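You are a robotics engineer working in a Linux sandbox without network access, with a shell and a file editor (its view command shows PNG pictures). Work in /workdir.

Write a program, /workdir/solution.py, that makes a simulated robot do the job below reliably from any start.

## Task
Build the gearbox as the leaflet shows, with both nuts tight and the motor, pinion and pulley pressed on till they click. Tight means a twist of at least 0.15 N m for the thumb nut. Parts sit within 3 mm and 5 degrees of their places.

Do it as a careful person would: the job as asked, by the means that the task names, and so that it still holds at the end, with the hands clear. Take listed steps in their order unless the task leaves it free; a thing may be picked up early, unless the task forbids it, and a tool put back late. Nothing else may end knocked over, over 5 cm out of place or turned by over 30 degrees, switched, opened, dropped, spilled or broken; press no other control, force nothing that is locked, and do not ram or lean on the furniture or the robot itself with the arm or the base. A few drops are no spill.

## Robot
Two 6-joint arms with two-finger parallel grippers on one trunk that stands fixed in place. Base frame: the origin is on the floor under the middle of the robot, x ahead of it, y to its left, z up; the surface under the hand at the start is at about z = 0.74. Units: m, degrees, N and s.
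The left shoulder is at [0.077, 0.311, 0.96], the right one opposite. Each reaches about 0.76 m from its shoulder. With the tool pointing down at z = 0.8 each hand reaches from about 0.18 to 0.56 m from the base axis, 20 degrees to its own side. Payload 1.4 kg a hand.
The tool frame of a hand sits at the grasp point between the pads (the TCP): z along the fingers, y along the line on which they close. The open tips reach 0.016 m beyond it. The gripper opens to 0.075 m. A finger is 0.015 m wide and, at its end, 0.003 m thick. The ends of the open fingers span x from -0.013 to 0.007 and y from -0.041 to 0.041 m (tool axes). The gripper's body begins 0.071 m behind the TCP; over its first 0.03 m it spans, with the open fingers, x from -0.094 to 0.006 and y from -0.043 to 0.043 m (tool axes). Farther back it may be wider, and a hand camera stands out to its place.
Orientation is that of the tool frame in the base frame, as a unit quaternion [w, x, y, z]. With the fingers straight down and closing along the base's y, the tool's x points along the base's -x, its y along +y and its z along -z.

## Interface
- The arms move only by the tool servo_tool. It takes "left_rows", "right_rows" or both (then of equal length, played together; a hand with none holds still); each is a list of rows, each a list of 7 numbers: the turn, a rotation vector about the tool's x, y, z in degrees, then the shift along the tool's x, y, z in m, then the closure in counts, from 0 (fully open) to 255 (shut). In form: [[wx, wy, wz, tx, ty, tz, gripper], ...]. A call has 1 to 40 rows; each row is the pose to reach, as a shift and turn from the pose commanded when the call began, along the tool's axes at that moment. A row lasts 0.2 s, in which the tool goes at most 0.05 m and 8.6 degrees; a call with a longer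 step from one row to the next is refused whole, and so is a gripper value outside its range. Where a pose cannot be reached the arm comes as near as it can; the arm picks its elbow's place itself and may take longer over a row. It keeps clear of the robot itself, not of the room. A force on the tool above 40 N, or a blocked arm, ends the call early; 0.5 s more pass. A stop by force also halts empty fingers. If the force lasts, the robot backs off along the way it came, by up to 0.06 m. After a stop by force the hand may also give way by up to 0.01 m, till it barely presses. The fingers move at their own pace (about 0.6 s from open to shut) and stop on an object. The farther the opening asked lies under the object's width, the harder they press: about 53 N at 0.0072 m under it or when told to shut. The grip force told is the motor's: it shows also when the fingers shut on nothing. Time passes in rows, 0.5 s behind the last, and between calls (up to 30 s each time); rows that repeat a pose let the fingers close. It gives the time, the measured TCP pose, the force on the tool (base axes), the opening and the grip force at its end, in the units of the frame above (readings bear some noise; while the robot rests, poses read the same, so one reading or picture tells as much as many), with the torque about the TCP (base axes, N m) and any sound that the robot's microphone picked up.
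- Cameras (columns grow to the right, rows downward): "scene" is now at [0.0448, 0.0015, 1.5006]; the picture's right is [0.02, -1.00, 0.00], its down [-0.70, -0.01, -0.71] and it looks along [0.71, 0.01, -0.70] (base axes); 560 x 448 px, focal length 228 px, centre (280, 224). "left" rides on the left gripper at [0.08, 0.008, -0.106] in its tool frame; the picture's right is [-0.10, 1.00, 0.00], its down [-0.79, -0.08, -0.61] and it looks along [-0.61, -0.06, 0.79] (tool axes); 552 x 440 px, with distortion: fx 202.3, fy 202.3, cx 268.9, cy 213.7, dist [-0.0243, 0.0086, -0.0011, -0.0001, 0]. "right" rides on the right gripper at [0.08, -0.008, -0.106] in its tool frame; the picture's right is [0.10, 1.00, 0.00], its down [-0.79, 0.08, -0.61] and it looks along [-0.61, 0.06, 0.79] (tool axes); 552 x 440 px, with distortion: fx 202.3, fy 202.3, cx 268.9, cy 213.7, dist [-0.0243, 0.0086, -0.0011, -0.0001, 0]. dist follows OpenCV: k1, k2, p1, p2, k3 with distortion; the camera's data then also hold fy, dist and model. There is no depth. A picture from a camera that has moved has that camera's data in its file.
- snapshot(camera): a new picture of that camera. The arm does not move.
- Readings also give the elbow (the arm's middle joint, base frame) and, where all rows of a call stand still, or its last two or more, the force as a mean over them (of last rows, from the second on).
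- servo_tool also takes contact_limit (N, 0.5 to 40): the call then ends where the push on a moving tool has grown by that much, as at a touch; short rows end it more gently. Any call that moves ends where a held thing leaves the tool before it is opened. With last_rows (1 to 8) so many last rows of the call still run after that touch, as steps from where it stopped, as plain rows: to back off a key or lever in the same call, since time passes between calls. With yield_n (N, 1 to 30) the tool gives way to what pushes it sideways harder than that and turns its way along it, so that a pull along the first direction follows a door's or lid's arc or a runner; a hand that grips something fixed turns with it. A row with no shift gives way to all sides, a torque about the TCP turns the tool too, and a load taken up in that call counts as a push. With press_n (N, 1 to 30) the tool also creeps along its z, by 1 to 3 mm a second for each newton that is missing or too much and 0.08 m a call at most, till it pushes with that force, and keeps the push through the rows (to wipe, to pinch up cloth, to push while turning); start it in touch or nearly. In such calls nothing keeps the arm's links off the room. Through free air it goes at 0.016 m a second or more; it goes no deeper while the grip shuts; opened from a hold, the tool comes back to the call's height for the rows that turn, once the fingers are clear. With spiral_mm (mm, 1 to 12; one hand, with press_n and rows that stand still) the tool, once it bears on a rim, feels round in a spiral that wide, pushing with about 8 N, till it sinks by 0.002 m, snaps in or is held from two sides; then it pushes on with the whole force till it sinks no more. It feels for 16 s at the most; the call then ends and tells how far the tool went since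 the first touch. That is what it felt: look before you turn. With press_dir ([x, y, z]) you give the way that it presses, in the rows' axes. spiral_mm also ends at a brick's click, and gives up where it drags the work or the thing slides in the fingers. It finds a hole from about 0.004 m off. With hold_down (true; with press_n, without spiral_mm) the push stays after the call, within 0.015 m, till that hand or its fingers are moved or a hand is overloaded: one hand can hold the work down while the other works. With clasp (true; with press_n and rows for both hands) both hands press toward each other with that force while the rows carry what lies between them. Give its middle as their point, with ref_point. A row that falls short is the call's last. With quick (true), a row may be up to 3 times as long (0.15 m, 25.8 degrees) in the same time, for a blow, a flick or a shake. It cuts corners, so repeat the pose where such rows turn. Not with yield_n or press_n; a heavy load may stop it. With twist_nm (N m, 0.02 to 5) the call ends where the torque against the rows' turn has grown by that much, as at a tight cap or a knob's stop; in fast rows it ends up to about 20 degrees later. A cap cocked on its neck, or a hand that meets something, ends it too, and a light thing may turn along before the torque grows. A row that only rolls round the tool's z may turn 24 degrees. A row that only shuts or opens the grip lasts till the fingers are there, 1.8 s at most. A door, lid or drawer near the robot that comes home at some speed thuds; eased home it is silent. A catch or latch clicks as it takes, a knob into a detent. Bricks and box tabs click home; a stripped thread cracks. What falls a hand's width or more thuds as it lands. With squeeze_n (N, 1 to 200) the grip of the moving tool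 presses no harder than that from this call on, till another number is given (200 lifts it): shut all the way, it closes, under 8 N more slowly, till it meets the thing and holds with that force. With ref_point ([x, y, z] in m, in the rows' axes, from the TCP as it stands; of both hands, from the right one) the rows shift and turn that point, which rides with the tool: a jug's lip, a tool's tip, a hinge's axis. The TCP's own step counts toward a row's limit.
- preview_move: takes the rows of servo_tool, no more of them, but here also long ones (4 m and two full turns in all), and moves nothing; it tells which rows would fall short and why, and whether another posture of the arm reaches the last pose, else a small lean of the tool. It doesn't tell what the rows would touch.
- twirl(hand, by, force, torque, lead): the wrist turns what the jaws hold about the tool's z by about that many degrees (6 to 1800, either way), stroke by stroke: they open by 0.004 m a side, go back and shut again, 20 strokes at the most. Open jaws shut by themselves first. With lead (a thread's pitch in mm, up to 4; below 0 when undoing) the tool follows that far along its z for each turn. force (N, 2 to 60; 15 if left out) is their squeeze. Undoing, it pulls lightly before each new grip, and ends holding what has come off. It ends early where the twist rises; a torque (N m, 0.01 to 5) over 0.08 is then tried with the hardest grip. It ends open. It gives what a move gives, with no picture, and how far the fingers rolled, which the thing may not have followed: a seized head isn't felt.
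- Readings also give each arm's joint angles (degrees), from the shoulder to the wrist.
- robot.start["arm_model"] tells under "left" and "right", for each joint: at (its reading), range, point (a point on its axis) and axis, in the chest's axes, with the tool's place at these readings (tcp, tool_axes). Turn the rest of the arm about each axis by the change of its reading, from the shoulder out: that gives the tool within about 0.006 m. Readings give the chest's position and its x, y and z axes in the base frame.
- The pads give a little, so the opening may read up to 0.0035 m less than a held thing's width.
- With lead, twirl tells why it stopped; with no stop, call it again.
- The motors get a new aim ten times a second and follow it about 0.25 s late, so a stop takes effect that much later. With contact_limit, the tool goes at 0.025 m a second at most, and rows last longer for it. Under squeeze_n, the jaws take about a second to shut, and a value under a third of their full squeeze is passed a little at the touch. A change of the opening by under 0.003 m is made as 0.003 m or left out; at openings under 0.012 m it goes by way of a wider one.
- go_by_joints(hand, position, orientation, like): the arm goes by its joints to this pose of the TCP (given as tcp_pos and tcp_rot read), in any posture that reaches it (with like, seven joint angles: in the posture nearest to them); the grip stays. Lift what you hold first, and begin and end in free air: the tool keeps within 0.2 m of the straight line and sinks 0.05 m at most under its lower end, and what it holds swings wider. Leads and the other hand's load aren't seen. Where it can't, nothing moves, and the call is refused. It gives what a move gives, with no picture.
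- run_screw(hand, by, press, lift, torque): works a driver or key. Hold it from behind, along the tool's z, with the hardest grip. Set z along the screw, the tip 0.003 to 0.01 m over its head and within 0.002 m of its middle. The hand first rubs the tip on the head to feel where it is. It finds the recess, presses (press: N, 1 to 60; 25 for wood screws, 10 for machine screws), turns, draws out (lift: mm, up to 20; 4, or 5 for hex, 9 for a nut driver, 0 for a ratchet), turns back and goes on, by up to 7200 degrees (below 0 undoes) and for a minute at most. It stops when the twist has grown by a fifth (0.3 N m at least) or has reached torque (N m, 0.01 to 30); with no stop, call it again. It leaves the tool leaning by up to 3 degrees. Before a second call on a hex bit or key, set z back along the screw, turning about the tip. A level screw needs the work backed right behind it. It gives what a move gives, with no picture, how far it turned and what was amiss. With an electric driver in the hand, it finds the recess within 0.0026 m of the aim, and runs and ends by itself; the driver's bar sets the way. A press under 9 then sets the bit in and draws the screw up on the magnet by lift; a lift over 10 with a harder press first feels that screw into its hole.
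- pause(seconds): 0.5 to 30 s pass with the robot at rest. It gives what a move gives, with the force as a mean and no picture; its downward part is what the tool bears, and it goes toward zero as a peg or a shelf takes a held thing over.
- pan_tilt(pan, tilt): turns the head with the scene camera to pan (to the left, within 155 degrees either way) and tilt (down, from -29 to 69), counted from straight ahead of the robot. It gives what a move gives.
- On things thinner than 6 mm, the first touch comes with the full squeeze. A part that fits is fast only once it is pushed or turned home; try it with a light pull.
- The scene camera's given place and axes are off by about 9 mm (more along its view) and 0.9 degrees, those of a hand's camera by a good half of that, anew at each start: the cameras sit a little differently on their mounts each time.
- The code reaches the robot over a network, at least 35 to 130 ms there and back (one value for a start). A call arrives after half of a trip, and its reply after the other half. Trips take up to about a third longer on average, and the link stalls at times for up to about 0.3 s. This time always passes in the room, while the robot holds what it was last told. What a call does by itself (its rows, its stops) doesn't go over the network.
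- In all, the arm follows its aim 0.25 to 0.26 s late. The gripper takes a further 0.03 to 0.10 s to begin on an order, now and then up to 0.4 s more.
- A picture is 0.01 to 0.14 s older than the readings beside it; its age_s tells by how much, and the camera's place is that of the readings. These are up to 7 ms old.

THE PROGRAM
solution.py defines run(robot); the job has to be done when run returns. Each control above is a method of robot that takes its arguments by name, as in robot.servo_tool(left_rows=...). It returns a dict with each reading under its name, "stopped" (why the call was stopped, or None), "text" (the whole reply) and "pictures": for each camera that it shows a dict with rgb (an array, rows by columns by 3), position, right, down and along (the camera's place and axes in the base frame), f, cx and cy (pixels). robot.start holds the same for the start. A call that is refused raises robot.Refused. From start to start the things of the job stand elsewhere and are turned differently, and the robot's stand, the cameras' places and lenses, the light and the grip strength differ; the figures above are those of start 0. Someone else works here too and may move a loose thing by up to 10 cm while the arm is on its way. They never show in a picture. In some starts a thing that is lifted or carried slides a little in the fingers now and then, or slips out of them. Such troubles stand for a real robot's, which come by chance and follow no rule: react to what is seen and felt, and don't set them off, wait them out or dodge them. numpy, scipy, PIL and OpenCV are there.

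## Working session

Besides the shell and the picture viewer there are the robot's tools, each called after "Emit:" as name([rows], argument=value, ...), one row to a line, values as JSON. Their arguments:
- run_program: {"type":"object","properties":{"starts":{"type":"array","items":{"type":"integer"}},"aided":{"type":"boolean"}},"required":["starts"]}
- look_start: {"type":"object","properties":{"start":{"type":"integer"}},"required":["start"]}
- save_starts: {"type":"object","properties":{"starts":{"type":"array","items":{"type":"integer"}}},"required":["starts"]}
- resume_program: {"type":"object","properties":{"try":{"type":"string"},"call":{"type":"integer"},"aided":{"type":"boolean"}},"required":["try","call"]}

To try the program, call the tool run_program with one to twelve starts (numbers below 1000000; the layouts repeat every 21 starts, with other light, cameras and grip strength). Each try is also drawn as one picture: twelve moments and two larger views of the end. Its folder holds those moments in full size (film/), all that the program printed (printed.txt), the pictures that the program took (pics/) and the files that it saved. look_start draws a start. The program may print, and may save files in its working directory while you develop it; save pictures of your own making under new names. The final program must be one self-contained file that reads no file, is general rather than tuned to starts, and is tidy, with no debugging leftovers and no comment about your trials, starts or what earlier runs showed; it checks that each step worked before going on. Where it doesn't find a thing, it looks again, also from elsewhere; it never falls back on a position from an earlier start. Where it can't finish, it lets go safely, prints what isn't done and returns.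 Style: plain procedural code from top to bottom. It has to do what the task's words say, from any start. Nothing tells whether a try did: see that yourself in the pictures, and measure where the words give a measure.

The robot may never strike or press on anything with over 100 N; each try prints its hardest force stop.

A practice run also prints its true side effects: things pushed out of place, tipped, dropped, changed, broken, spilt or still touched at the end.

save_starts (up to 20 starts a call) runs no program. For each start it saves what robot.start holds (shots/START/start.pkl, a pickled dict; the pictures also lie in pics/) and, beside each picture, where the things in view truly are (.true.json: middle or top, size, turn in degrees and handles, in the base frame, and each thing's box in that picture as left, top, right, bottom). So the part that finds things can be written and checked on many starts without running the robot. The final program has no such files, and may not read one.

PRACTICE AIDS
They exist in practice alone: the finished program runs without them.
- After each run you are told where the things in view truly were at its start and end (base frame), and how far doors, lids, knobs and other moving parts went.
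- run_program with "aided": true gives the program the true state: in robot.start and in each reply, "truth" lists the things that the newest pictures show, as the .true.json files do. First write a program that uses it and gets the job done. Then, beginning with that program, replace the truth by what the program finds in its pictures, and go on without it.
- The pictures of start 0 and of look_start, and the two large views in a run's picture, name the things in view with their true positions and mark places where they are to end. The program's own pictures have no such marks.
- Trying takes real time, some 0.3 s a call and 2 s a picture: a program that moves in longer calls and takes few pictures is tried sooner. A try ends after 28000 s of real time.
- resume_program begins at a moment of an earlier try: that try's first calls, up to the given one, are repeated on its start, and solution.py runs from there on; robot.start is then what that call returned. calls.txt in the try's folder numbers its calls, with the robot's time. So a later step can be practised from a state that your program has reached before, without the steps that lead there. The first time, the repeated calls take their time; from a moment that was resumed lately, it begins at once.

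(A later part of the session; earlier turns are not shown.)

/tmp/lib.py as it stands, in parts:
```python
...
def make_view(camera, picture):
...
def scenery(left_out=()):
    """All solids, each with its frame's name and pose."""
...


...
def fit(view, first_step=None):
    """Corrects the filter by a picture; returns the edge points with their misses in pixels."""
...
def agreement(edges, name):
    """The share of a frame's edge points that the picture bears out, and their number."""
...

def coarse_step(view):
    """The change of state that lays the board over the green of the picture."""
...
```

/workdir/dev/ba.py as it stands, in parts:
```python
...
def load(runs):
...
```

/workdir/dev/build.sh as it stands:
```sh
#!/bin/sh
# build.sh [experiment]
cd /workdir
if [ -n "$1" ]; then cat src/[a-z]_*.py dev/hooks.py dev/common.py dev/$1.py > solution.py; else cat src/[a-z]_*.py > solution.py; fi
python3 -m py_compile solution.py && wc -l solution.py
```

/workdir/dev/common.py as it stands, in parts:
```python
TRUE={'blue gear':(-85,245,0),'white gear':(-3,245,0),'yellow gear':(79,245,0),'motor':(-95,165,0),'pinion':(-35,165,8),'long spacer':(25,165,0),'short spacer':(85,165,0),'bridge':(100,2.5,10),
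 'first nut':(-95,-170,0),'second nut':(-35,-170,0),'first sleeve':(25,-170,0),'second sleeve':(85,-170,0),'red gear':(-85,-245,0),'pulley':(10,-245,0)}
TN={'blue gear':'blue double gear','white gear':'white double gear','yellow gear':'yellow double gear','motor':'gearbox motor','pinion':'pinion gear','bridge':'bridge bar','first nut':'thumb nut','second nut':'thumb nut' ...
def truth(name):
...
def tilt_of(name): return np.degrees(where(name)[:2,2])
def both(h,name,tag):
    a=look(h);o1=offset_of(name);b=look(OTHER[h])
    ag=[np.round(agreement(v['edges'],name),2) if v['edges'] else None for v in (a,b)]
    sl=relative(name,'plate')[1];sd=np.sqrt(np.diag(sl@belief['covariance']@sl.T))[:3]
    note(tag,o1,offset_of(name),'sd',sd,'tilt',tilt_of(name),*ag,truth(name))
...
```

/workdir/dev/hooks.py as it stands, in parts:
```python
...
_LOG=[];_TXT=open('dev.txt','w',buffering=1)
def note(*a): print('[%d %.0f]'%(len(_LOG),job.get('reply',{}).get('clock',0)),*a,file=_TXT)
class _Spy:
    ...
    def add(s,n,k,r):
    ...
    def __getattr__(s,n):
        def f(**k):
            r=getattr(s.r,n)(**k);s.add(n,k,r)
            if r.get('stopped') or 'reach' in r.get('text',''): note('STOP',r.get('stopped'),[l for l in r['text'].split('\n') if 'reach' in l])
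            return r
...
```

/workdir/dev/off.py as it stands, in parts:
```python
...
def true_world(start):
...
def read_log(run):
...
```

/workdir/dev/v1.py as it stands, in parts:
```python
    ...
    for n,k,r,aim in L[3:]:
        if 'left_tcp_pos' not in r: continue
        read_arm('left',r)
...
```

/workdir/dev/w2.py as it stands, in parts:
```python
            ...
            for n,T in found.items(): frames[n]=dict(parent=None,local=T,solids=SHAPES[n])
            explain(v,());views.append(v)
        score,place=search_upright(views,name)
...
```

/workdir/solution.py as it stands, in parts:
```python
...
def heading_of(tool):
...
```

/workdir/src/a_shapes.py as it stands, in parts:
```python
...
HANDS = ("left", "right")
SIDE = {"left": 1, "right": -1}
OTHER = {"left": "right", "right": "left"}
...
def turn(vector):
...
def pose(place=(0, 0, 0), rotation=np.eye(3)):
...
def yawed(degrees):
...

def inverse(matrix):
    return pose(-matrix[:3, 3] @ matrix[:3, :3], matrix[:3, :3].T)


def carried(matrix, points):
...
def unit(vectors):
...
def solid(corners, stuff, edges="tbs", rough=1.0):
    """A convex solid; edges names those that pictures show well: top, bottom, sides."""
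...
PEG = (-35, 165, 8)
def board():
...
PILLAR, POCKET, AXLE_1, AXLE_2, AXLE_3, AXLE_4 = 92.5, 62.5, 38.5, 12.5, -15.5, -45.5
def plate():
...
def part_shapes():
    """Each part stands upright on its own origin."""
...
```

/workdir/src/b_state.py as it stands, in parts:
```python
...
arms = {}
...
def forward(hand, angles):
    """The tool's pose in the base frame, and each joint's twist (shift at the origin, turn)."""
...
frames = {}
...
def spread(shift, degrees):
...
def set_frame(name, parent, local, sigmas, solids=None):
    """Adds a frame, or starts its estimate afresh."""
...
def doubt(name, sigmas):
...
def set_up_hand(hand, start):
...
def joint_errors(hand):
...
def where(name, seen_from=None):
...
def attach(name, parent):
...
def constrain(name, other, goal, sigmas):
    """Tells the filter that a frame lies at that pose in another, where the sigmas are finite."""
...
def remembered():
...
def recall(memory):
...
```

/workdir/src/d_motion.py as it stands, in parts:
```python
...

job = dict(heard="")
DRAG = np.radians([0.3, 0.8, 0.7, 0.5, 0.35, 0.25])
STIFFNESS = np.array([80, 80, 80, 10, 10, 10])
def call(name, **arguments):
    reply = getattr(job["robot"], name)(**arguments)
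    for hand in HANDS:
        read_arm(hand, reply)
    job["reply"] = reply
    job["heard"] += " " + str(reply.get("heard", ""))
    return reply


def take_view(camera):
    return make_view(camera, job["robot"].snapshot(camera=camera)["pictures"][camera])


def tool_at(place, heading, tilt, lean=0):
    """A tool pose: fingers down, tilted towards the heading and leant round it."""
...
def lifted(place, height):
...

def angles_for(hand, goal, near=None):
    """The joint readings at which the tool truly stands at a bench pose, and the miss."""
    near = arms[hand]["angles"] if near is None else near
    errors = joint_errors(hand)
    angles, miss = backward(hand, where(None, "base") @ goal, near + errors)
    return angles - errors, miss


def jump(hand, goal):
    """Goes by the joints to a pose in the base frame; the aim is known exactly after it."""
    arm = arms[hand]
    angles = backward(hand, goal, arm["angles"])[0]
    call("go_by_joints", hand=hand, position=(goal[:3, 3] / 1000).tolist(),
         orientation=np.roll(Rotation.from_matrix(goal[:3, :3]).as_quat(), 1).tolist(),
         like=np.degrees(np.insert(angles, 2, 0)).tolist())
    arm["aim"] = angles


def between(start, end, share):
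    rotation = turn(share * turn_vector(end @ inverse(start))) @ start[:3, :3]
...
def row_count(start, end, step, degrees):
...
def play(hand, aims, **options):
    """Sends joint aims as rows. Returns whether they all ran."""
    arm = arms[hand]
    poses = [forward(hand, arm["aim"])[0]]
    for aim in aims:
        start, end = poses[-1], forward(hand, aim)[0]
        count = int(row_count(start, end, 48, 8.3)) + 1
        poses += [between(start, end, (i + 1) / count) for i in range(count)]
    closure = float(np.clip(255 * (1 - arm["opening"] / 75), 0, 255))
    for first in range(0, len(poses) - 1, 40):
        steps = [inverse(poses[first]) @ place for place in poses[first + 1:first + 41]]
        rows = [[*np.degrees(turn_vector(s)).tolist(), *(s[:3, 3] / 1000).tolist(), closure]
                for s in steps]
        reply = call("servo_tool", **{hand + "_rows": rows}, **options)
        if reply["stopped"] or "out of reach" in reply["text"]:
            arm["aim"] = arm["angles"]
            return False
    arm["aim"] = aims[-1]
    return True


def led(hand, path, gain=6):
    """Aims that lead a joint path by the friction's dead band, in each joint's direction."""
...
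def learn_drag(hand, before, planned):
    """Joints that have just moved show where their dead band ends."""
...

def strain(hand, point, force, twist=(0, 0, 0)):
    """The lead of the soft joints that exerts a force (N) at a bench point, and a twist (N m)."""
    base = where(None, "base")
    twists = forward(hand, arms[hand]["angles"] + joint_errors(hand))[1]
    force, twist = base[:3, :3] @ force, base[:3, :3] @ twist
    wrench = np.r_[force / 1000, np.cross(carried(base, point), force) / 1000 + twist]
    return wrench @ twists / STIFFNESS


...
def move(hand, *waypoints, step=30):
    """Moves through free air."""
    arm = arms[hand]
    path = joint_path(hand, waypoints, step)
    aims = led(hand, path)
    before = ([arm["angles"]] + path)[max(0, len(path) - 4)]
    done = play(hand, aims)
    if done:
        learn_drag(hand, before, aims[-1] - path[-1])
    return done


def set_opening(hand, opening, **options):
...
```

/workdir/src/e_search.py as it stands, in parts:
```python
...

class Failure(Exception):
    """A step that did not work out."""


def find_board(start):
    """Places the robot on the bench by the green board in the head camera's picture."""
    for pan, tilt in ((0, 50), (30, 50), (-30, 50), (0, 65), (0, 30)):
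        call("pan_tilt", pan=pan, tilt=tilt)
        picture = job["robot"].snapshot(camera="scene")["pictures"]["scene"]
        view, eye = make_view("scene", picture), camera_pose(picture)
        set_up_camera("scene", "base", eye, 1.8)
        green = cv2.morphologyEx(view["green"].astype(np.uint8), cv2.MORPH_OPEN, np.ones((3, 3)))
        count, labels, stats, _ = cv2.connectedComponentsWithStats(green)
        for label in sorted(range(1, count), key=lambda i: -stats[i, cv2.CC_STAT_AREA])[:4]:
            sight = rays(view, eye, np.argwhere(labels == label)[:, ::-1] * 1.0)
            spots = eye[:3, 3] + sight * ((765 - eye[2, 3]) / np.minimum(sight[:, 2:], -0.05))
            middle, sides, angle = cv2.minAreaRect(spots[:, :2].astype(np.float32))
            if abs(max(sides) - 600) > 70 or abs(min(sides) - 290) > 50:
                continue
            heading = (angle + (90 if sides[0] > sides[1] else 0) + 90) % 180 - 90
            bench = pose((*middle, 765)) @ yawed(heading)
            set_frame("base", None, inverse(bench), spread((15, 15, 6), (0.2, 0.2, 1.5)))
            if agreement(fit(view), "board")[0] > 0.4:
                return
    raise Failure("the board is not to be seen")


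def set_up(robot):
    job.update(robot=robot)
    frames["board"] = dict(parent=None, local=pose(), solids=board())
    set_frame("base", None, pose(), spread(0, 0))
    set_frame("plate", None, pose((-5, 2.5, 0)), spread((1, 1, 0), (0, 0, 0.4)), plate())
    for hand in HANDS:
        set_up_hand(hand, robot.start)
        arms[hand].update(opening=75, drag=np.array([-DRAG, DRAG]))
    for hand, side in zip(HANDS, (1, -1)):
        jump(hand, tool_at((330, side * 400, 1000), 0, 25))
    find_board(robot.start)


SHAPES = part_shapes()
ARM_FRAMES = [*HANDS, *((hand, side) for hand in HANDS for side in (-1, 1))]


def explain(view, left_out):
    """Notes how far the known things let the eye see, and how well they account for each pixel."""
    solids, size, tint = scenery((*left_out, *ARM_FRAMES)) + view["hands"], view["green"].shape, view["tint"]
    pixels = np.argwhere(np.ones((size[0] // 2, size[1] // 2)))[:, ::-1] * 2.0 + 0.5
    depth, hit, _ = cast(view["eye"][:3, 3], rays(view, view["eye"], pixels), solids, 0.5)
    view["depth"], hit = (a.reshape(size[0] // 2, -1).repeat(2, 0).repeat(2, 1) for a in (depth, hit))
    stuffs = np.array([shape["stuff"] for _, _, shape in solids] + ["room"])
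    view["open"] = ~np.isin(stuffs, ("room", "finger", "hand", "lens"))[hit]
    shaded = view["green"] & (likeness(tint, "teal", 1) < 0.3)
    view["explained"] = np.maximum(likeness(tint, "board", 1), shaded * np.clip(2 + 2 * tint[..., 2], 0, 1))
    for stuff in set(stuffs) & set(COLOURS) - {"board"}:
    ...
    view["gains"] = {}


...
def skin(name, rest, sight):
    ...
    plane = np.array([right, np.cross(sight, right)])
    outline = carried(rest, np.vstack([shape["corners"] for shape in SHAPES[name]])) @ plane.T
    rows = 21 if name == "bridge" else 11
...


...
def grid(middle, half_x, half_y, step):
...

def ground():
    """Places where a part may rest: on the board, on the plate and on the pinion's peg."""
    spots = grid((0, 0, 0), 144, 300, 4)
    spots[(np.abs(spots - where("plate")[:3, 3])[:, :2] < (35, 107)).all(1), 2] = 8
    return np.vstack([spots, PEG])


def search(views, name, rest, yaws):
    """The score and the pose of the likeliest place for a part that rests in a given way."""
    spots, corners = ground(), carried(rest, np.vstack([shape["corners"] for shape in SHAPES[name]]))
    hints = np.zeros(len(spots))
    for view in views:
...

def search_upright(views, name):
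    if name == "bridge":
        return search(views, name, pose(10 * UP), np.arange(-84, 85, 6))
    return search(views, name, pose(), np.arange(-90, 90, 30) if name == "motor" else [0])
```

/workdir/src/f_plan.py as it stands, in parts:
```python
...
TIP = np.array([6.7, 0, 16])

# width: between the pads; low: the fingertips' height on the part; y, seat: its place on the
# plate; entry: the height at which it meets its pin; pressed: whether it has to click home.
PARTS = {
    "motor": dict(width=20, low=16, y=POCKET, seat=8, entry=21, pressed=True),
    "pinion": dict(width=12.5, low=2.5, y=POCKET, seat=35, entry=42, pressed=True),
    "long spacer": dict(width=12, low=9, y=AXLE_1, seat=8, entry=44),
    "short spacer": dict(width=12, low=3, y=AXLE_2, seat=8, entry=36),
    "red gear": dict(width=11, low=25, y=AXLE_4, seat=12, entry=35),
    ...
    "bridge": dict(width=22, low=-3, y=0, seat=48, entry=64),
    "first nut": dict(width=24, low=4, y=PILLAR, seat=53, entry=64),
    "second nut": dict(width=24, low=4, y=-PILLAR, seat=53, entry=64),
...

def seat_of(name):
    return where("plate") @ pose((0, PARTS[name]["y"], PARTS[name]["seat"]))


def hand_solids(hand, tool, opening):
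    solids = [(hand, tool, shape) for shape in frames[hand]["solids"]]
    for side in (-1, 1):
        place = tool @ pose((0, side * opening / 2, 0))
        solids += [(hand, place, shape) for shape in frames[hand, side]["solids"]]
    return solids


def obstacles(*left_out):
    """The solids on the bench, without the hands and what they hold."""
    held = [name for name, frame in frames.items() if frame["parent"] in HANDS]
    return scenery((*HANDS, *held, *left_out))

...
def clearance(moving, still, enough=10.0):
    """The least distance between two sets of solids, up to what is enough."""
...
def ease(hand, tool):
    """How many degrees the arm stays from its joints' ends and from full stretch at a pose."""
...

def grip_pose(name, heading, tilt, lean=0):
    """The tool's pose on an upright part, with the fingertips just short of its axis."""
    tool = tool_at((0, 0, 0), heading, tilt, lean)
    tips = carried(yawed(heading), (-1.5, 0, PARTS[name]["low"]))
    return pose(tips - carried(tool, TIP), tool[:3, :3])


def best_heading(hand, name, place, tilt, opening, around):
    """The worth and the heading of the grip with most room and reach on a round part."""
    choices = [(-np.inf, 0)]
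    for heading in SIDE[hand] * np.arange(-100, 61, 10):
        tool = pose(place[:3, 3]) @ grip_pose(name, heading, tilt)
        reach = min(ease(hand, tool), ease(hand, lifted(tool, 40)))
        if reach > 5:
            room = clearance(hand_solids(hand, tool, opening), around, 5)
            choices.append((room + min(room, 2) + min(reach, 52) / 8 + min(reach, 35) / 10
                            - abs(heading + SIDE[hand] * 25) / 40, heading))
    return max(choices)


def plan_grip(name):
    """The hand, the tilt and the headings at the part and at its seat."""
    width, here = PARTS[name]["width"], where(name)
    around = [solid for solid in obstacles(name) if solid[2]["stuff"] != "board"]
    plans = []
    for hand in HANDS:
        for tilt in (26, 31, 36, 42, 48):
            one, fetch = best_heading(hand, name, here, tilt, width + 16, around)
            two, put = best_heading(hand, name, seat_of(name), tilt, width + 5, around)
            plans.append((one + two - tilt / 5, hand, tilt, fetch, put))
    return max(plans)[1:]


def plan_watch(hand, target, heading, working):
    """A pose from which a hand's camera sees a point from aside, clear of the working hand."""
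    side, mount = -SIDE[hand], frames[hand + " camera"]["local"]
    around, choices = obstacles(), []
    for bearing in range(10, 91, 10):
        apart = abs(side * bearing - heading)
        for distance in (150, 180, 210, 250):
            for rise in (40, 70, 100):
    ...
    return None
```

```bash
cd /workdir; python3 - <<'E'
p='src/d_motion.py';s=open(p).read()
s=s.replace('''job = dict(heard="")
''','''class Failure(Exception):
    """A step that did not work out."""


job = dict(clicks=0)
''')
s=s.replace('''    job["heard"] += " " + str(reply.get("heard", ""))
''','''    job["clicks"] += "snap" in str(reply.get("heard"))
''')
s=s.replace('''def take_view(camera):
    return make_view(camera, job["robot"].snapshot(camera=camera)["pictures"][camera])
''','''def take_picture(camera):
    return job["robot"].snapshot(camera=camera)["pictures"][camera]
''')
s=s.replace('''def angles_for(''','''def drawn_back(tool, distance):
    """Like lifted, but in the plane of the pads."""
    return pose(distance * unit(UP - tool[2, 1] * tool[:3, 1])) @ tool


def angles_for(''')
s=s.replace('''    arm["aim"] = angles


def between''','''    arm.update(aim=angles, adrift=False)


def between''')
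s=s.replace('''            arm["aim"] = arm["angles"]
            return False''','''            arm.update(aim=arm["angles"], adrift=True)
            return False''')
s=s.replace('''def strain(hand, point, force, twist=(0, 0, 0)):
    """The lead of the soft joints that exerts a force (N) at a bench point, and a twist (N m)."""
    base = where(None, "base")
    twists = forward(hand, arms[hand]["angles"] + joint_errors(hand))[1]
    force, twist = base[:3, :3] @ force, base[:3, :3] @ twist
    wrench = np.r_[force / 1000, np.cross(carried(base, point), force) / 1000 + twist]
    return wrench @ twists / STIFFNESS
''','''def strain(hand, angles, point, newtons):
    """The lead that makes the soft joints press straight down at a bench point."""
    base = where(None, "base")
    twists = forward(hand, angles + joint_errors(hand))[1]
    force = -newtons / 1000 * base[:3, 2]
    return np.r_[force, np.cross(carried(base, point), force)] @ twists / STIFFNESS
''')
s=s.replace('''    done = play(hand, aims)
    if done:
        learn_drag(hand, before, aims[-1] - path[-1])
    return done
''','''    if not play(hand, aims):
        raise Failure(f"the {hand} arm was stopped ({job['reply']['stopped']})")
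    if not arm["adrift"]:
        learn_drag(hand, before, aims[-1] - path[-1])
''')
open(p,'w').write(s)

p='src/e_search.py';s=open(p).read()
s=s.replace('''class Failure(Exception):
    """A step that did not work out."""


def find_board(start):''','''def find_board():''')
s=s.replace('''job["robot"].snapshot(camera="scene")["pictures"]["scene"]''','take_picture("scene")')
a=s.index('def set_up(robot)');b=s.index('def explain')
s=s[:a]+s[b:]
s=s.replace('''def ground():
    """Places where a part may rest: on the board, on the plate and on the pinion's peg."""
    spots = grid((0, 0, 0), 144, 300, 4)
    spots[(np.abs(spots - where("plate")[:3, 3])[:, :2] < (35, 107)).all(1), 2] = 8
    return np.vstack([spots, PEG])


def search(views, name, rest, yaws):
    """The score and the pose of the likeliest place for a part that rests in a given way."""
    spots, corners = ground(), carried(rest, np.vstack([shape["corners"] for shape in SHAPES[name]]))
''','''def ground():
    """Places on the board and on the plate."""
    spots = grid((0, 0, 0), 144, 300, 4)
    spots[(np.abs(spots - where("plate")[:3, 3])[:, :2] < (35, 107)).all(1), 2] = 8
    return spots


def search(views, name, spots, rest, yaws):
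    """The score and the pose of the likeliest place for a part that rests in a given way."""
    corners = carried(rest, corners_of(name))
''')
s=s.replace('''np.vstack([shape["corners"] for shape in SHAPES[name]])''','corners_of(name)')
a=s.index('def search_upright')
s=s[:a]+'''def search_upright(views, name):
    """Seeks a part on the ground, on what it is served on, and on its pin if it was there."""
    part, spots = PARTS[name], ground()
    yaws = {"bridge": np.arange(-84, 85, 6), "motor": np.arange(-90, 90, 30)}.get(name, [0])
    if name == "pinion":
        spots = np.vstack([spots, PEG])
    if name == "bridge":
        spots[:, 2] = 10
    if part.get("tried"):
        heights = np.arange(0, part["entry"] - part["seat"] + 1, 2)
        spots = np.vstack([spots, seat_of(name)[:3, 3] + heights[:, None] * UP])
    return search(views, name, spots, pose(), yaws)
'''
open(p,'w').write(s)

p='src/f_plan.py';s=open(p).read()
a=s.index('# width: between');b=s.index('def hand_solids')
parts=s[a:b];s=s[:a].rstrip()+'\n\n\n'+s[b:]
a=s.index('def grip_pose');b=s.index('def plan_watch')
s=s[:a]+'''def grip_pose(name, heading, tilt, lean=0):
    """The tool's pose on an upright part, with the fingertips just short of its axis."""
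    tool = tool_at((0, 0, 0), heading, tilt, lean)
    tips = carried(yawed(heading), (-1.5, 0, PARTS[name]["low"]))
    return pose(tips - carried(tool, TIP), tool[:3, :3])


def worth(hand, name, place, heading, tilt, opening, around):
    """How good a grip is by its room and its reach."""
    tool = pose(place[:3, 3]) @ grip_pose(name, heading, tilt)
    reach = min(ease(hand, tool), ease(hand, lifted(tool, 40)))
    if reach <= 5:
        return -np.inf
    room = clearance(hand_solids(hand, tool, opening), around, 5)
    return room + min(room, 2) + min(reach, 52) / 8 + min(reach, 35) / 10 - abs(heading + SIDE[hand] * 25) / 40


def sweep_of(hand, name, tilt):
    """The headings from which and to which a hand can turn a nut."""
    headings = [heading for heading in range(-90, 91, 5)
                if ease(hand, seat_of(name) @ grip_pose(name, heading, tilt)) > 15]
    return max(headings, default=0), min(headings, default=0)


def plan_bridge_grip():
    """The bar is taken across its width, with the hand leaning as far as the reach needs."""
    plans = []
    for hand in HANDS:
        for lean in (0, 7, 14, 20):
            grip = grip_pose("bridge", -90 * SIDE[hand], 45, lean * SIDE[hand])
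            floor = 1.5 + 16 * np.sin(np.radians(lean)) - where("bridge")[2, 3]
            grip = lifted(grip, max(0, floor - PARTS["bridge"]["low"]))
            reach = ease(hand, standing("bridge") @ grip)
            plans.append((min(reach, 35) - lean / 10, hand, lean, grip))
    reach, hand, _, grip = max(plans)
    if reach < 0:
        raise Failure("the bridge is out of reach")
    return dict(hand=hand, grip=grip, tilt=45, put=-90 * SIDE[hand], set_down=grip)


def plan_grip(name):
    """The hand and its tilt, its grip on the part, and its heading at the seat."""
    if name == "bridge":
        return plan_bridge_grip()
    width, here, plans = PARTS[name]["width"], where(name), []
    around = [solid for solid in obstacles(name) if solid[2]["stuff"] != "board"]
    for hand in HANDS:
        headings = SIDE[hand] * np.arange(-100, 61, 10)
        for tilt in (26, 31, 36, 42, 48):
            bonus = -tilt / 5 - (np.diff(sweep_of(hand, name, tilt))[0] / 15 if "nut" in name else 0)
            fetches = [(worth(hand, name, here, h, tilt, width + 16, around), h) for h in headings]
            if name == "motor":
                pairs = [(fetch, (fetch[1] - heading_of(here) + 90) % 180 - 90) for fetch in fetches]
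                pairs = [(fetch, (worth(hand, name, seat_of(name), put, tilt, width + 5, around)
                                  - abs(put) / 4, put)) for fetch, put in pairs if abs(put) < 22]
            else:
                pairs = [(max(fetches), max((worth(hand, name, seat_of(name), h, tilt, width + 5, around), h)
                                            for h in headings))]
            plans += [(fetch[0] + put[0] + bonus, hand, tilt, fetch[1], put[1]) for fetch, put in pairs]
    best, hand, tilt, fetch, put = max(plans)
    if best < -10:
        raise Failure(f"there is no way to take hold of the {name}")
    return dict(hand=hand, grip=grip_pose(name, fetch, tilt), tilt=tilt, put=put,
                set_down=grip_pose(name, put, tilt))


'''+s[b:]
open(p,'w').write(s)

p='src/a_shapes.py';s=open(p).read()
s+='''

SHAPES = part_shapes()

'''+parts.split('def seat_of')[0].rstrip()+'''


def corners_of(name):
    return np.vstack([shape["corners"] for shape in SHAPES[name]])


def height_of(name):
    return corners_of(name)[:, 2].max()
'''
s=s.replace('''def inverse(''','''def heading_of(place):
    return np.degrees(np.arctan2(-place[0, 1], place[1, 1]))


def inverse(''')
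s=s.replace('''UP = np''','''ARM_FRAMES = [*HANDS, *((hand, side) for hand in HANDS for side in (-1, 1))]
UP = np''')
s=s.replace('width=24, low=4','width=24, low=5')
open(p,'w').write(s)
p='src/b_state.py';s=open(p).read()
s+='''

def seat_of(name):
    return where("plate") @ pose((0, PARTS[name]["y"], PARTS[name]["seat"]))


def offset_of(name):
    """How far a part's foot is from its seat."""
    return where(name)[:3, 3] - seat_of(name)[:3, 3]


def standing(name):
    """A part's place, with its turn only if it is the bridge."""
    place = where(name)
    return pose(place[:3, 3]) @ yawed(heading_of(place) if name == "bridge" else 0)
'''
open(p,'w').write(s)
E
cat > src/g_skills.py <<'E'


# ---------------------------------------------------------------- looking and travelling

def look(hand):
    """Takes a picture with a hand's camera and corrects the filter by it."""
    view = make_view(hand, take_picture(hand))
    doubt(hand, np.repeat([0, np.radians(0.02)], 6))
    memory = remembered()
    for attempt in range(3):
        doubt(hand, np.repeat([0, np.radians(attempt / 2)], 6))
        rough = attempt == 2 or not arms[hand]["aligned"]
        view["edges"] = fit(view, coarse_step(view) if rough else None)
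        shares, counts = np.array([agreement(view["edges"], name) for name in ("board", "plate")]).T
        view["sound"] = shares @ counts > 0.5 * counts.sum()
        if view["sound"]:
            arms[hand]["aligned"] = True
            break
        recall(memory)
        note('   look failed', hand, attempt, shares, counts)
    view["eye"] = where(view["frame"])
    view["hands"] = [solid for solid in scenery() if solid[0] in ARM_FRAMES]
    note_misses(hand, view)
    return view


def shows(view, name):
    """Whether a picture bears out a part's place."""
    share, count = agreement(view["edges"], name)
    return view["sound"] and share > 0.42 and count >= 8


def confirm(hand, name, sigmas):
    """Looks whether a part is where it is thought to be, or off by about the sigmas."""
    view = look(hand)
    if shows(view, name):
        return True
    memory = remembered()
    for share in (0.4, 1):
        doubt(name, share * sigmas)
        view["edges"] = fit(view)
        note('   refit', hand, name, agreement(view["edges"], name), frames[name]["local"][:3, 3] - memory[0][name]["local"][:3, 3])
        if shows(view, name):
            return True
        recall(memory)
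    return False


def load_of(hand):
    return [name for name in PARTS if frames[name]["parent"] == hand]


def solids_at(hand, tool):
    """The hand and what it holds, with the tool at a pose."""
    solids = hand_solids(hand, tool, max(arms[hand]["gap"], arms[hand]["opening"]))
    for name in load_of(hand):
        solids += [(name, tool @ frames[name]["local"], shape) for shape in SHAPES[name]]
    return solids


def lookout(hand, number=0):
    x, y, z, heading, tilt = LOOKOUTS[number]
    return tool_at((x, SIDE[hand] * y, z), SIDE[hand] * heading, tilt)


def route(hand, goal):
    """Waypoints up, across as low as is safe, and down to a pose."""
    start, other = where(hand), solids_at(OTHER[hand], where(OTHER[hand]))
    around = obstacles() + other
    count = int(row_count(start, goal, 20, 10)) + 2
    for extra in range(0, 100, 12):
        height = max(start[2, 3], goal[2, 3]) + extra
        rise, fall = lifted(start, height - start[2, 3]), lifted(goal, height - goal[2, 3])
        if (all(clearance(solids_at(hand, between(rise, fall, share)), around, 14) >= 14
                for share in np.linspace(0, 1, count))
                and all(clearance(solids_at(hand, between(fall, goal, share)), other, 14) >= 14
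                        for share in (0.5, 1))):
            return rise, rise, fall, fall, goal
    return None


def regain_aim(hand):
    """After a stop the arm's aim is unknown; a short move by the joints sets it anew."""
    if arms[hand]["adrift"]:
        move(hand, lifted(where(hand), 12), step=10)
        jump(hand, lifted(forward(hand, arms[hand]["angles"])[0], 15))


def travel(hand, goal, make_way=True):
    """Goes to a pose; the other hand, if it is empty, gets out of the way."""
    regain_aim(hand)
    waypoints = route(hand, goal)
    if waypoints is None and make_way and not load_of(OTHER[hand]):
        travel(OTHER[hand], lookout(OTHER[hand]), False)
        waypoints = route(hand, goal)
    if waypoints is None:
        raise Failure(f"the way of the {hand} hand is blocked")
    move(hand, *waypoints)


def settle(hand, goal, across, upright, tries):
    """Comes down to a pose again and again, each time aiming off by the last miss.

    Friction repeats itself only when every joint arrives from the same side."""
    arm = arms[hand]
    angles = angles_for(hand, goal)[0]
    rise = angles_for(hand, drawn_back(goal, 6))[0] - angles
    away = rise + 2.2 * DRAG * np.sign(rise)
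    for attempt in range(tries):
        miss = goal[:3, 3] - where(hand)[:3, 3]
        note('   settle', miss)
        if np.hypot(*miss[:2]) < across and abs(miss[2]) < upright:
            return
        aim = arm["aim"] + (angles - arm["angles"]) * (1 if attempt < 2 else 0.6)
        if not play(hand, [aim + share * away for share in (1, 1, 0.5, 0.2, 0)]):
            raise Failure(f"the {hand} arm was stopped ({job['reply']['stopped']})")


def lower(hand, depth):
    """Goes on down from a settled pose, with the joints' lead unchanged."""
    arm, start = arms[hand], where(hand)
    depths = np.linspace(0, depth, int(abs(depth) / 2) + 2)[1:]
    play(hand, [arm["aim"] + angles_for(hand, lifted(start, -d))[0] - arm["angles"] for d in depths])


# Poses from which the board is searched: x, y, z, heading (these for the left hand) and tilt.
LOOKOUTS = [(-130, 190, 130, -10, 22), (25, 170, 125, 25, 30), (-20, 170, 130, -55, 28),
            (-130, 90, 130, 15, 15)]

# Large parts are sought first, so that a small one is not taken for a piece of a large one.
SEARCH_ORDER = ("bridge", "red gear", "blue gear", "yellow gear", "pulley", "white gear",
                "first nut", "first sleeve", "second nut", "second sleeve", "motor", "pinion",
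                "long spacer", "short spacer")


def lose(name):
    frames[name].update(parent=None, solids=[])


def survey():
    """Seeks the parts whose places are not known, from more places as long as one is missing."""
    views = []
    for number in range(len(LOOKOUTS)):
        for hand in HANDS:
            arms[hand]["opening"] = 75
            travel(hand, lookout(hand, number))
            views += [view for view in [look(hand)] if view["sound"]]
        missing = [name for name in SEARCH_ORDER if not frames[name]["solids"]]
        for name in missing if number and views else []:
            for view in views:
                explain(view)
            score, place = search_upright(views, name)
            note('search', name, place[:3, 3], heading_of(place), score)
            if score > (0.27 if number < len(LOOKOUTS) - 1 else 0.15):
                sigmas = spread((2.5, 2.5, 1.5 * (place[2, 3] > 0)), (0, 0, {"bridge": 2, "motor": 15}.get(name, 0)))
                set_frame(name, None, place, sigmas, SHAPES[name])
        if all(frames[name]["solids"] for name in PARTS):
            return
E
cat > src/h_parts.py <<'E'


# ---------------------------------------------------------------- handling parts

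MOVED = spread((6, 6, 0), 0)
SLID = spread((4, 0.3, 4), (0.5, 10, 0.5))


def take_hold(hand, name):
    """Tells the filter that the part now rides between the pads."""
    heading, place = heading_of(where(hand)), where(name)
    if name != "bridge":
        away = heading - heading_of(place)
        frames[name].update(parent=None, local=place @ yawed(180 * round(away / 180) if name == "motor" else away))
    attach(name, hand)
    if name == "bridge":
        doubt(name, spread((1, 2, 1), 2))
        return
    local = frames[name]["local"]
    doubt(name, spread((0.4, 2, 0.4), (2, 1, 2)))
    axis = unit(local[:3, 2] * (1, 0, 1))
    square = pose(local[:3, 3] * (1, 0, 1), turn(np.cross(local[:3, 2], axis)) @ local[:3, :3])
    constrain(name, hand, square, spread((np.inf, 0.15, np.inf), (0.4, np.inf, 0.4)))


def tool_over(hand, name, height):
    """The tool's pose that holds a part upright over its seat, with its foot at a height."""
    goal = lifted(seat_of(name), height - PARTS[name]["seat"])
    if name not in ("motor", "bridge"):
        goal = goal @ yawed(arms[hand]["put"])
    return goal @ inverse(frames[name]["local"])


def foot_height(name):
    """The height of the highest point of a part's underside."""
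    corners = corners_of(name)
    return carried(where(name, "plate"), corners[corners[:, 2] == 0])[:, 2].max()


def on_its_pin(name):
    return np.hypot(*offset_of(name)[:2]) < 4 and foot_height(name) < PARTS[name]["entry"] - 2.5


def watch(hand, name):
    """Places the other hand's camera where it will see a part meet its pin."""
    part, arm = PARTS[name], arms[hand]
    target = lifted(seat_of(name), part["entry"] - part["seat"])
    working = []
    for place in (seat_of(name), lifted(target, 25)):
        working += hand_solids(hand, place @ arm["set_down"], part["width"] + 10)
        working += [(name, place, shape) for shape in SHAPES[name]]
    spot = carried(target, (0, -SIDE[hand] * PILLAR if name == "bridge" else 0, 0))
    goal = plan_watch(OTHER[hand], spot, arm["put"], working)
    arms[OTHER[hand]]["opening"] = 75
    travel(OTHER[hand], lookout(OTHER[hand]) if goal is None else goal, False)
    note('   watch', None if goal is None else (goal[:3, 3], heading_of(goal)))
    look(OTHER[hand])


def fetch(name):
    """Takes hold of a part wherever it stands, and returns the hand."""
    part, plan = PARTS[name], plan_grip(name)
    hand, grip = plan["hand"], plan["grip"]
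    note('=====', name, hand, plan["tilt"], heading_of(grip), plan["put"])
    arms[hand].update(plan, opening=part["width"] + (10 if name == "bridge" else 16))
    above = height_of(name) - part["low"] + 15
    travel(hand, drawn_back(standing(name) @ grip, above))
    watch(hand, name)
    for waypoints in ((above - 7, 0), ()):
        if not confirm(hand, name, MOVED):
            lose(name)
            raise Failure(f"the {name} is not where it was")
        if waypoints:
            move(hand, *(drawn_back(standing(name) @ grip, height) for height in waypoints), step=10)
    settle(hand, standing(name) @ grip, 2, 1.4, 5)
    too_high = where(hand)[2, 3] - (standing(name) @ grip)[2, 3]
    if too_high > 1.2:
        lower(hand, too_high)
    note('pick', where(name)[:3, 3], 'off', where(hand)[:3, 3] - (standing(name) @ grip)[:3, 3])
    set_opening(hand, 0, squeeze_n=200)
    note('gap', arms[hand]["gap"], job["reply"][hand + "_finger_force"])
    if abs(arms[hand]["gap"] - part["width"] + 1.5) > 3.5:
        set_opening(hand, part["width"] + 10)
        lose(name)
        raise Failure(f"the fingers missed the {name}")
    take_hold(hand, name)
    return hand


def check_hold(hand, name):
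    """Makes sure that the part is still held, and sees where it sits in the fingers."""
    if arms[hand]["gap"] < 3:
        raise Failure(f"the {name} has slipped out")
    doubt(name, SLID / 10)
    seen = [confirm(camera, name, SLID) for camera in (hand, OTHER[hand])]
    note_held(hand, name, seen)


def bear_down(hand, name, height, newtons):
    """The aim that presses a part straight down when its foot is at a height."""
    angles = angles_for(hand, tool_over(hand, name, height))[0]
    return angles + arms[hand]["drag"].mean(0) + strain(hand, angles, seat_of(name)[:3, 3], newtons)


def wiggle(hand, name, radius, degrees):
    """Presses a part lightly on what it rests on and moves it round in small circles."""
    arm, tool, foot = arms[hand], where(hand), where(name)[:3, 3]
    middle = bear_down(hand, name, foot[2] - 1, 3.5)
    aims = []
    for angle in np.arange(12) * np.pi / 3:
        shifted = pose(foot + radius * np.array([np.cos(angle), np.sin(angle), 0]))
        moved = shifted @ yawed(degrees * np.sin(1.5 * angle)) @ pose(-foot) @ tool
        aims.append(middle + angles_for(hand, moved)[0] - arm["angles"])
    play(hand, aims + [middle])
    note_status('wiggle', hand, name)


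def enter(hand, name):
    """Carries a part to its pin and threads it on."""
    entry = PARTS[name]["entry"]
    move(hand, lifted(where(hand), 22), step=10)
    if name == "bridge":
        confirm(hand, name, SLID)
    travel(hand, tool_over(hand, name, entry + 7))
    PARTS[name]["tried"] = True
    for _ in range(3):
        check_hold(hand, name)
        settle(hand, tool_over(hand, name, entry + 4), 0.9, 2, 3)
        lower(hand, where(name)[2, 3] - entry + 4)
        note_status('down', hand, name)
        for radius in (1.5, 2, 2.7):
            if on_its_pin(name):
                return
            if radius > 1.5:
                check_hold(hand, name)
            wiggle(hand, name, radius, radius / 2 * (name in ("motor", "bridge")))
            if "nut" in name and radius == 2:
                return
        if on_its_pin(name):
            return
        move(hand, tool_over(hand, name, entry + 7), step=8)
        regain_aim(hand)
    raise Failure(f"the {name} does not go on")


def seat(hand, name):
    """Slides a part down its pin, and presses it home if it has to click."""
    part = PARTS[name]
    heights = np.linspace(where(name)[2, 3], part["seat"], int(abs(offset_of(name)[2]) / 4) + 2)[1:]
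    path = [angles_for(hand, tool_over(hand, name, height))[0] for height in heights]
    play(hand, led(hand, path, 2) + [bear_down(hand, name, part["seat"], 3)])
    note_status('seat', hand, name)
    for newtons in range(7, 36, 4):
        if not part.get("pressed") or job["clicks"] > part["clicks"] or arms[hand]["adrift"]:
            break
        play(hand, [bear_down(hand, name, part["seat"], newtons)] * 2)
        note_status('press %d' % newtons, hand, name)
    if part.get("pressed"):
        play(hand, [bear_down(hand, name, part["seat"], 2)] * 2)
    for degrees in (4, 8, 0):
        check_hold(hand, name)
        if foot_height(name) < part["seat"] + 1.6 or not degrees:
            return
        wiggle(hand, name, 1, degrees * (name.endswith("gear")) + 0.5)


def let_go(hand, name):
    part = PARTS[name]
    attach(name, None)
    doubt(name, spread((0.5, 0.5, 2), 1))
    set_opening(hand, part["width"] + 8)
    move(hand, drawn_back(where(hand), height_of(name) - part["low"] + 18), step=10)


def swing(hand, name, degrees, newtons=0, **options):
    """Turns the tool about a nut's axis, pressing down along it."""
    axis, tool, path = seat_of(name)[:3, 3], where(hand), [arms[hand]["angles"]]
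    for angle in np.linspace(0, degrees, int(abs(degrees) / 7.5) + 2)[1:]:
        path.append(angles_for(hand, pose(axis) @ yawed(angle) @ pose(-axis) @ tool, path[-1])[0])
    play(hand, [aim + strain(hand, angles, axis, newtons) for aim, angles in zip(led(hand, path[1:]), path[1:])], **options)
E
cat > src/i_run.py <<'E'


# ---------------------------------------------------------------- the job

def set_up(robot):
    job.update(robot=robot)
    frames["board"] = dict(parent=None, local=pose(), solids=board())
    set_frame("base", None, pose(), spread(0, 0))
    set_frame("plate", None, pose((-5, 2.5, 0)), spread((1, 1, 0), (0, 0, 0.4)), plate())
    for name in PARTS:
        set_frame(name, None, pose(), spread(0, 0))
    for hand in HANDS:
        set_up_hand(hand, robot.start)
        arms[hand].update(opening=75, drag=np.array([-DRAG, DRAG]), aligned=False)
    for hand in HANDS:
        jump(hand, tool_at((330, SIDE[hand] * 400, 1000), 0, 25))
    find_board()
    for hand in HANDS:
        move(hand, lookout(hand))
E
sed -i 's/def explain(view, left_out):/def explain(view):/; s/scenery((\*left_out, \*ARM_FRAMES))/scenery(ARM_FRAMES)/' src/e_search.py
sed -i 's/explain(v,())/explain(v)/' dev/w2.py
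cat > dev/w6.py <<'E'
from off import *
L=read_log('011_start1');true_world(L[0][2])
for n in PARTS:
    t=time.time();p=plan_grip(n);h=p['hand']
    print(n,h,p['tilt'],round(heading_of(p['grip'])),round(p['put']),'ease',round(ease(h,standing(n)@p['grip'])),round(ease(h,seat_of(n)@p['set_down'])),sweep_of(h,n,p['tilt']) if 'nut' in n else '','%.1fs'%(time.time()-t))
    if n=='bridge': print(p['grip'],clearance(hand_solids(h,standing(n)@p['grip'],32),obstacles(n)),clearance(hand_solids(h,seat_of(n)@p['grip'],32),obstacles(n)),clearance(hand_solids(h,standing(n)@p['grip'],32),[(n,where(n),SHAPES[n][0])]))
    frames[n]['local']=seat_of(n)
for h in HANDS: print([round(ease(h,lookout(h,i))) for i in range(4)])
for n in ('first nut','second nut'):
  for h in HANDS: print(n,h,[(t,sweep_of(h,n,t),round(ease(h,seat_of(n)@grip_pose(n,-20*SIDE[h],t)))) for t in (0,5,10,15,20,26,31,36,42)])
E
cd dev; SRC=a-i python3 w6.py
```

```text
motor left 26 0 0 ease 41 49  1.0s
pinion left 31 -30 -20 ease 52 60  1.6s
long spacer left 26 -20 -80 ease 53 31  1.7s
short spacer left 36 -20 -20 ease 47 61  1.8s
red gear right 36 80 30 ease 53 56  1.5s
blue gear left 42 -80 -70 ease 55 53  1.6s
yellow gear left 42 -20 -70 ease 62 56  1.7s
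white gear left 36 -30 -70 ease 54 51  1.6s
first sleeve right 48 30 20 ease 52 37  1.7s
second sleeve right 42 20 30 ease 53 59  1.9s
bridge left 45 -90 -90 ease 19 65  0.0s
[[ 0.24  0.94  0.24 -5.49]
 [ 0.71  0.   -0.71  8.08]
 [-0.66  0.34 -0.66 12.08]
 [ 0.    0.    0.    1.  ]] 0.5529202983111468 4.090511139736783 2.5149148530729626
first nut left 42 -40 -20 ease 54 54 (60, -90) 2.5s
second nut right 31 30 20 ease 55 54 (90, -40) 2.6s
pulley right 36 30 60 ease 58 47  1.8s
[46, 41, 54, 66]
[50, 31, 51, 57]
first nut left [(0, (90, 80), -90), (5, (0, 0), -90), (10, (0, 0), -10), (15, (45, -85), 25), (20, (55, -90), 40), (26, (60, -90), 53), (31, (60, -90), 62), (36, (60, -90), 62), (42, (60, -90), 54)]
first nut right [(0, (0, 0), -90), (5, (0, 0), -90), (10, (0, 0), -90), (15, (0, 0), -90), (20, (0, 0), -90), (26, (0, 0), -90), (31, (0, 0), -90), (36, (0, 0), -90), (42, (60, 20), 18)]
second nut left [(0, (0, 0), -90), (5, (0, 0), -90), (10, (0, 0), -90), (15, (0, 0), -90), (20, (0, 0), -90), (26, (0, 0), -90), (31, (0, 0), 5), (36, (-5, -70), 28), (42, (5, -80), 43)]
second nut right [(0, (0, 0), -90), (5, (0, 0), -90), (10, (0, 0), -90), (15, (0, 0), -1), (20, (70, -20), 26), (26, (85, -35), 43), (31, (90, -40), 54), (36, (90, -45), 63), (42, (90, -45), 61)]
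```

```bash
cd /workdir/dev; cat > w7.py <<'E'
from off import *
L=read_log('011_start1');true_world(L[0][2])
print(np.degrees(arms['left']['limits']).T,np.degrees(arms['right']['limits']).T)
for n,h in (('first nut','left'),('second nut','right')):
  for t in (0,10,31):
    print(n,t,[ (hd,int(ease(h,seat_of(n)@grip_pose(n,hd,t)))) for hd in range(-150,151,15)])
  for hd in (90,60,30,0,-30,-60,-90): print(hd,np.degrees(angles_for(h,seat_of(n)@grip_pose(n,hd,31),np.radians([0,30,80,35,90,0]))[0]))
E
SRC=a-i python3 w7.py
```

```text
[[-148.  -88.    2.  -88.    2. -118.]
 [ 173.  118.  175.   88.  178.  118.]] [[-148.  -88.    2.  -88.    2. -118.]
 [ 173.  118.  175.   88.  178.  118.]]
first nut 0 [(-150, -52), (-135, 10), (-120, 15), (-105, -90), (-90, -90), (-75, -90), (-60, -90), (-45, -90), (-30, -90), (-15, -90), (0, -90), (15, -90), (30, -90), (45, -90), (60, -90), (75, 7), (90, 23), (105, -34), (120, -98), (135, -163), (150, -229)]
first nut 10 [(-150, -66), (-135, -16), (-120, -9), (-105, -2), (-90, 2), (-75, 0), (-60, -1), (-45, -4), (-30, -8), (-15, -9), (0, -5), (15, -2), (30, 0), (45, 1), (60, 0), (75, -7), (90, -14), (105, -48), (120, -110), (135, -171), (150, -232)]
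first nut 31 [(-150, -90), (-135, -90), (-120, -90), (-105, 5), (-90, 31), (-75, 44), (-60, 53), (-45, 58), (-30, 61), (-15, 62), (0, 59), (15, 55), (30, 47), (45, 35), (60, 18), (75, -90), (90, -90), (105, -90), (120, -90), (135, -90), (150, -90)]
90 [ 25.55  72.01  25.4   97.11 117.69 119.14]
60 [ 26.11  63.35  40.24  74.09 120.92  85.47]
30 [ 25.08  48.24  69.42  43.37 114.98  50.84]
0 [ 22.57  41.86  81.99  27.13 101.4   19.61]
-30 [19.29 40.95 83.8  24.69 84.51 -9.21]
-60 [ 16.39  45.22  75.32  35.95  69.19 -39.23]
-90 [ 14.79  56.31  53.83  61.14  60.13 -72.88]
second nut 0 [(-150, -253), (-135, -187), (-120, -122), (-105, -58), (-90, -6), (-75, -90), (-60, -90), (-45, -90), (-30, -90), (-15, -90), (0, -90), (15, -90), (30, -90), (45, -90), (60, -90), (75, -90), (90, -90), (105, -90), (120, -90), (135, -90), (150, -30)]
second nut 10 [(-150, -90), (-135, -90), (-120, -90), (-105, -90), (-90, -90), (-75, -90), (-60, -90), (-45, -90), (-30, -90), (-15, -90), (0, -90), (15, -90), (30, -90), (45, -90), (60, -90), (75, -90), (90, -90), (105, -90), (120, -90), (135, -90), (150, -90)]
second nut 31 [(-150, -90), (-135, -90), (-120, -90), (-105, -90), (-90, -90), (-75, -90), (-60, -90), (-45, 12), (-30, 31), (-15, 42), (0, 49), (15, 53), (30, 53), (45, 51), (60, 46), (75, 37), (90, 23), (105, -90), (120, -90), (135, -90), (150, -90)]
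90 [ 20.68  61.04  45.03  61.94  61.19 -66.23]
60 [ 22.48  49.25  68.33  36.93  71.72 -33.34]
30 [25.4  45.59 75.71 27.78 87.64 -3.93]
0 [ 28.48  47.62  71.6   32.93 104.22  24.95]
-30 [ 30.67  56.5   53.96  53.13 116.68  56.76]
-60 [ 31.37  75.81  16.31  88.69 120.99  91.61]
-90 [ 30.56  75.22  20.16 101.38 116.68 124.05]
```

```bash
cd /workdir; python3 - <<'E'
p='src/h_parts.py';s=open(p).read()
a=s.index('def swing(')
s=s[:a]+'''def swing(hand, name, tool, heading, newtons=0, **options):
    """Turns a tool pose about a nut's axis to a heading, pressing down along the axis."""
    axis, path = seat_of(name)[:3, 3], [arms[hand]["angles"]]
    degrees = heading - heading_of(tool)
    for angle in np.linspace(0, degrees, int(abs(degrees) / 7.5) + 2)[1:]:
        path.append(angles_for(hand, pose(axis) @ yawed(angle) @ pose(-axis) @ tool, path[-1])[0])
    aims = [aim + strain(hand, angles, axis, newtons) for aim, angles in zip(led(hand, path[1:]), path[1:])]
    return play(hand, aims, **options)
'''
open(p,'w').write(s)
p='src/f_plan.py';s=open(p).read()
s=s.replace("grip_pose(name, heading, tilt)) > 15]","grip_pose(name, heading, tilt)) > 25]")
open(p,'w').write(s)
p='dev/hooks.py';s=open(p).read()
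s=s.replace("def note(*a): print('[%d %.0f]'%(len(_LOG),job.get('reply',{}).get('clock',0)),*a,file=_TXT)","_T0=_tm.perf_counter();_W={}\ndef note(*a): print('[%d %.0f %.0f]'%(len(_LOG),job.get('reply',{}).get('clock',0),_tm.perf_counter()-_T0),*a,file=_TXT)")
s=s.replace("r=getattr(s.r,n)(**k);s.add(n,k,r)","t=_tm.perf_counter();r=getattr(s.r,n)(**k);t=_tm.perf_counter()-t;_W[n]=_W.get(n,0)+t;s.add(n,k,dict(r,wall=t))\n            if r.get('heard'): note('HEARD',r['heard'])")
open(p,'w').write(s)
p='dev/common.py';s=open(p).read()
a=s.index('def both(')
s=s[:a]+'''def note_status(tag,h,name):
    r=job['reply'];note('   '+tag,offset_of(name),'F',r[h+'_ft_force'],'M',r[h+'_moment'],'lead',np.degrees(arms[h]['aim']-arms[h]['angles']),'gap %.1f'%arms[h]['gap'],r[h+'_finger_force'])
def note_held(h,name,seen):
    note('   held',seen,offset_of(name),'tilt',tilt_of(name),'yaw %.1f'%heading_of(where(name)),'in hand',frames[name]['local'][:3,3],'%.1f'%np.degrees(np.arctan2(-frames[name]['local'][0,2],-frames[name]['local'][2,2])),truth(name))
def note_misses(h,v):
    bad=[(n,*np.round(agreement(v['edges'],n),2).tolist()) for n in PARTS if frames[n]['solids'] and agreement(v['edges'],n)[1]>=12 and agreement(v['edges'],n)[0]<.35]
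    if bad: note('      unseen',h,bad)
def check_survey():
    for n in PARTS:
        ts=[TRUE[m] for m in TRUE if m==n or ('nut' in n and 'nut' in m) or ('sleeve' in n and 'sleeve' in m)]
        e=min(np.linalg.norm(where(n)[:3,3]-t) for t in ts)
        if e>5 or not frames[n]['solids']: note('SURVEY OFF',n,e)
def which_start(robot):
    p=np.array(robot.start['left_tcp_pos']+robot.start['right_tcp_pos'])
    d=np.abs(np.array(STARTS)-p).max(1);return int(d.argmin()) if d.min()<.002 else -1
'''
import pickle
st=[]
for i in range(20):
    x=pickle.load(open(f'shots/{i}/start.pkl','rb'));st.append(list(x['left_tcp_pos'])+list(x['right_tcp_pos']))
s+='STARTS=%r\n'%st
open(p,'w').write(s)
E
cat > dev/x6.py <<'E'
def screw(h,name,squeezes,limit):
    part=PARTS[name];arm=arms[h];o=OTHER[h];tilt=arm['tilt']
    note_status('nut on',h,name);check_hold(h,name)
    travel(o,lookout(o))
    start,end=sweep_of(h,name,tilt);note('sweep',start,end)
    swing(h,name,where(h),start,2.5,squeeze_n=14);note_status('back',h,name);look(h);note('     ',offset_of(name),truth(name))
    sq=14;down=0
    for k in range(60):
        ok=swing(h,name,where(h),end,3.5,squeeze_n=sq)
        note_status('turned %d sq %d head %.1f'%(k,sq,heading_of(where(h))),h,name)
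        attach(name,'plate');z=frames[name]['local'][2,3]
        set_frame(name,'plate',pose((0,part['y'],z)),spread((.3,.3,1),.5))
        set_opening(h,42)
        v=look(h);note('     open',offset_of(name),np.round(agreement(v['edges'],name),2),truth(name))
        if job['reply']['clock']>limit: break
        if offset_of(name)[2]<0.4:
            if down>=len(squeezes): break
            sq=squeezes[down];down+=1
        tool=pose(where(name)[:3,3])@grip_pose(name,end,tilt)
        swing(h,name,tool,start)
        note('     back',where(h)[:3,3]-(pose(where(name)[:3,3])@grip_pose(name,start,tilt))[:3,3],'head %.1f'%heading_of(where(h)))
        if k<3 or k%5==0:
            v=look(h);note('     ',offset_of(name),np.round(agreement(v['edges'],name),2),truth(name))
        set_opening(h,0,squeeze_n=sq);attach(name,h);note_status('shut',h,name)
    attach(name,None);move(h,lifted(where(h),30),step=10)
def do(name,*a):
    PARTS[name]['clicks']=job['clicks']
    for att in range(2):
        try:
            if not frames[name]['solids']: survey()
            hs=[h for h in HANDS if load_of(h)]
            h=hs[0] if hs else fetch(name)
            if not on_its_pin(name): enter(h,name)
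            if 'nut' in name: return screw(h,name,*a)
            seat(h,name);let_go(h,name)
            seen=[confirm(c,name,spread(2,3)) for c in HANDS];note('LEFT',name,seen,offset_of(name),tilt_of(name),'clicks',job['clicks']-PARTS[name]['clicks'],truth(name))
            return
        except Failure as e:
            note('FAILURE',e)
            for h in HANDS:
                look(h)
                if load_of(h) and arms[h]['gap']<3: lose(name)
            note(job.get('truth') and [t for t in job['truth'] if t['name']==TN.get(name,name)])
    raise Failure('gave up')
def run(robot):
    k=which_start(robot);robot=_Spy(robot);note('start',k)
    try:
        set_up(robot);survey();check_survey()
        if k%6 in (0,1,2):
            for n in ('first sleeve','second sleeve','bridge'): do(n)
            do('first nut' if k%2 else 'second nut',[(14,14),(14,14,25,25),(14,14,25,53,53)][k%3],480)
        elif k%6==3:
            for n in ('red gear','pulley'): do(n)
            do('first nut' if k<6 else 'second nut',(14,14),400)
        else:
            for n in list(PARTS)[:8]+['pulley']: do(n)
    except Exception: note(_tb.format_exc())
    note(_W)
E
dev/build.sh x6; python3 -m pyflakes solution.py 2>/dev/null | head
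```

```text
1574 solution.py
```

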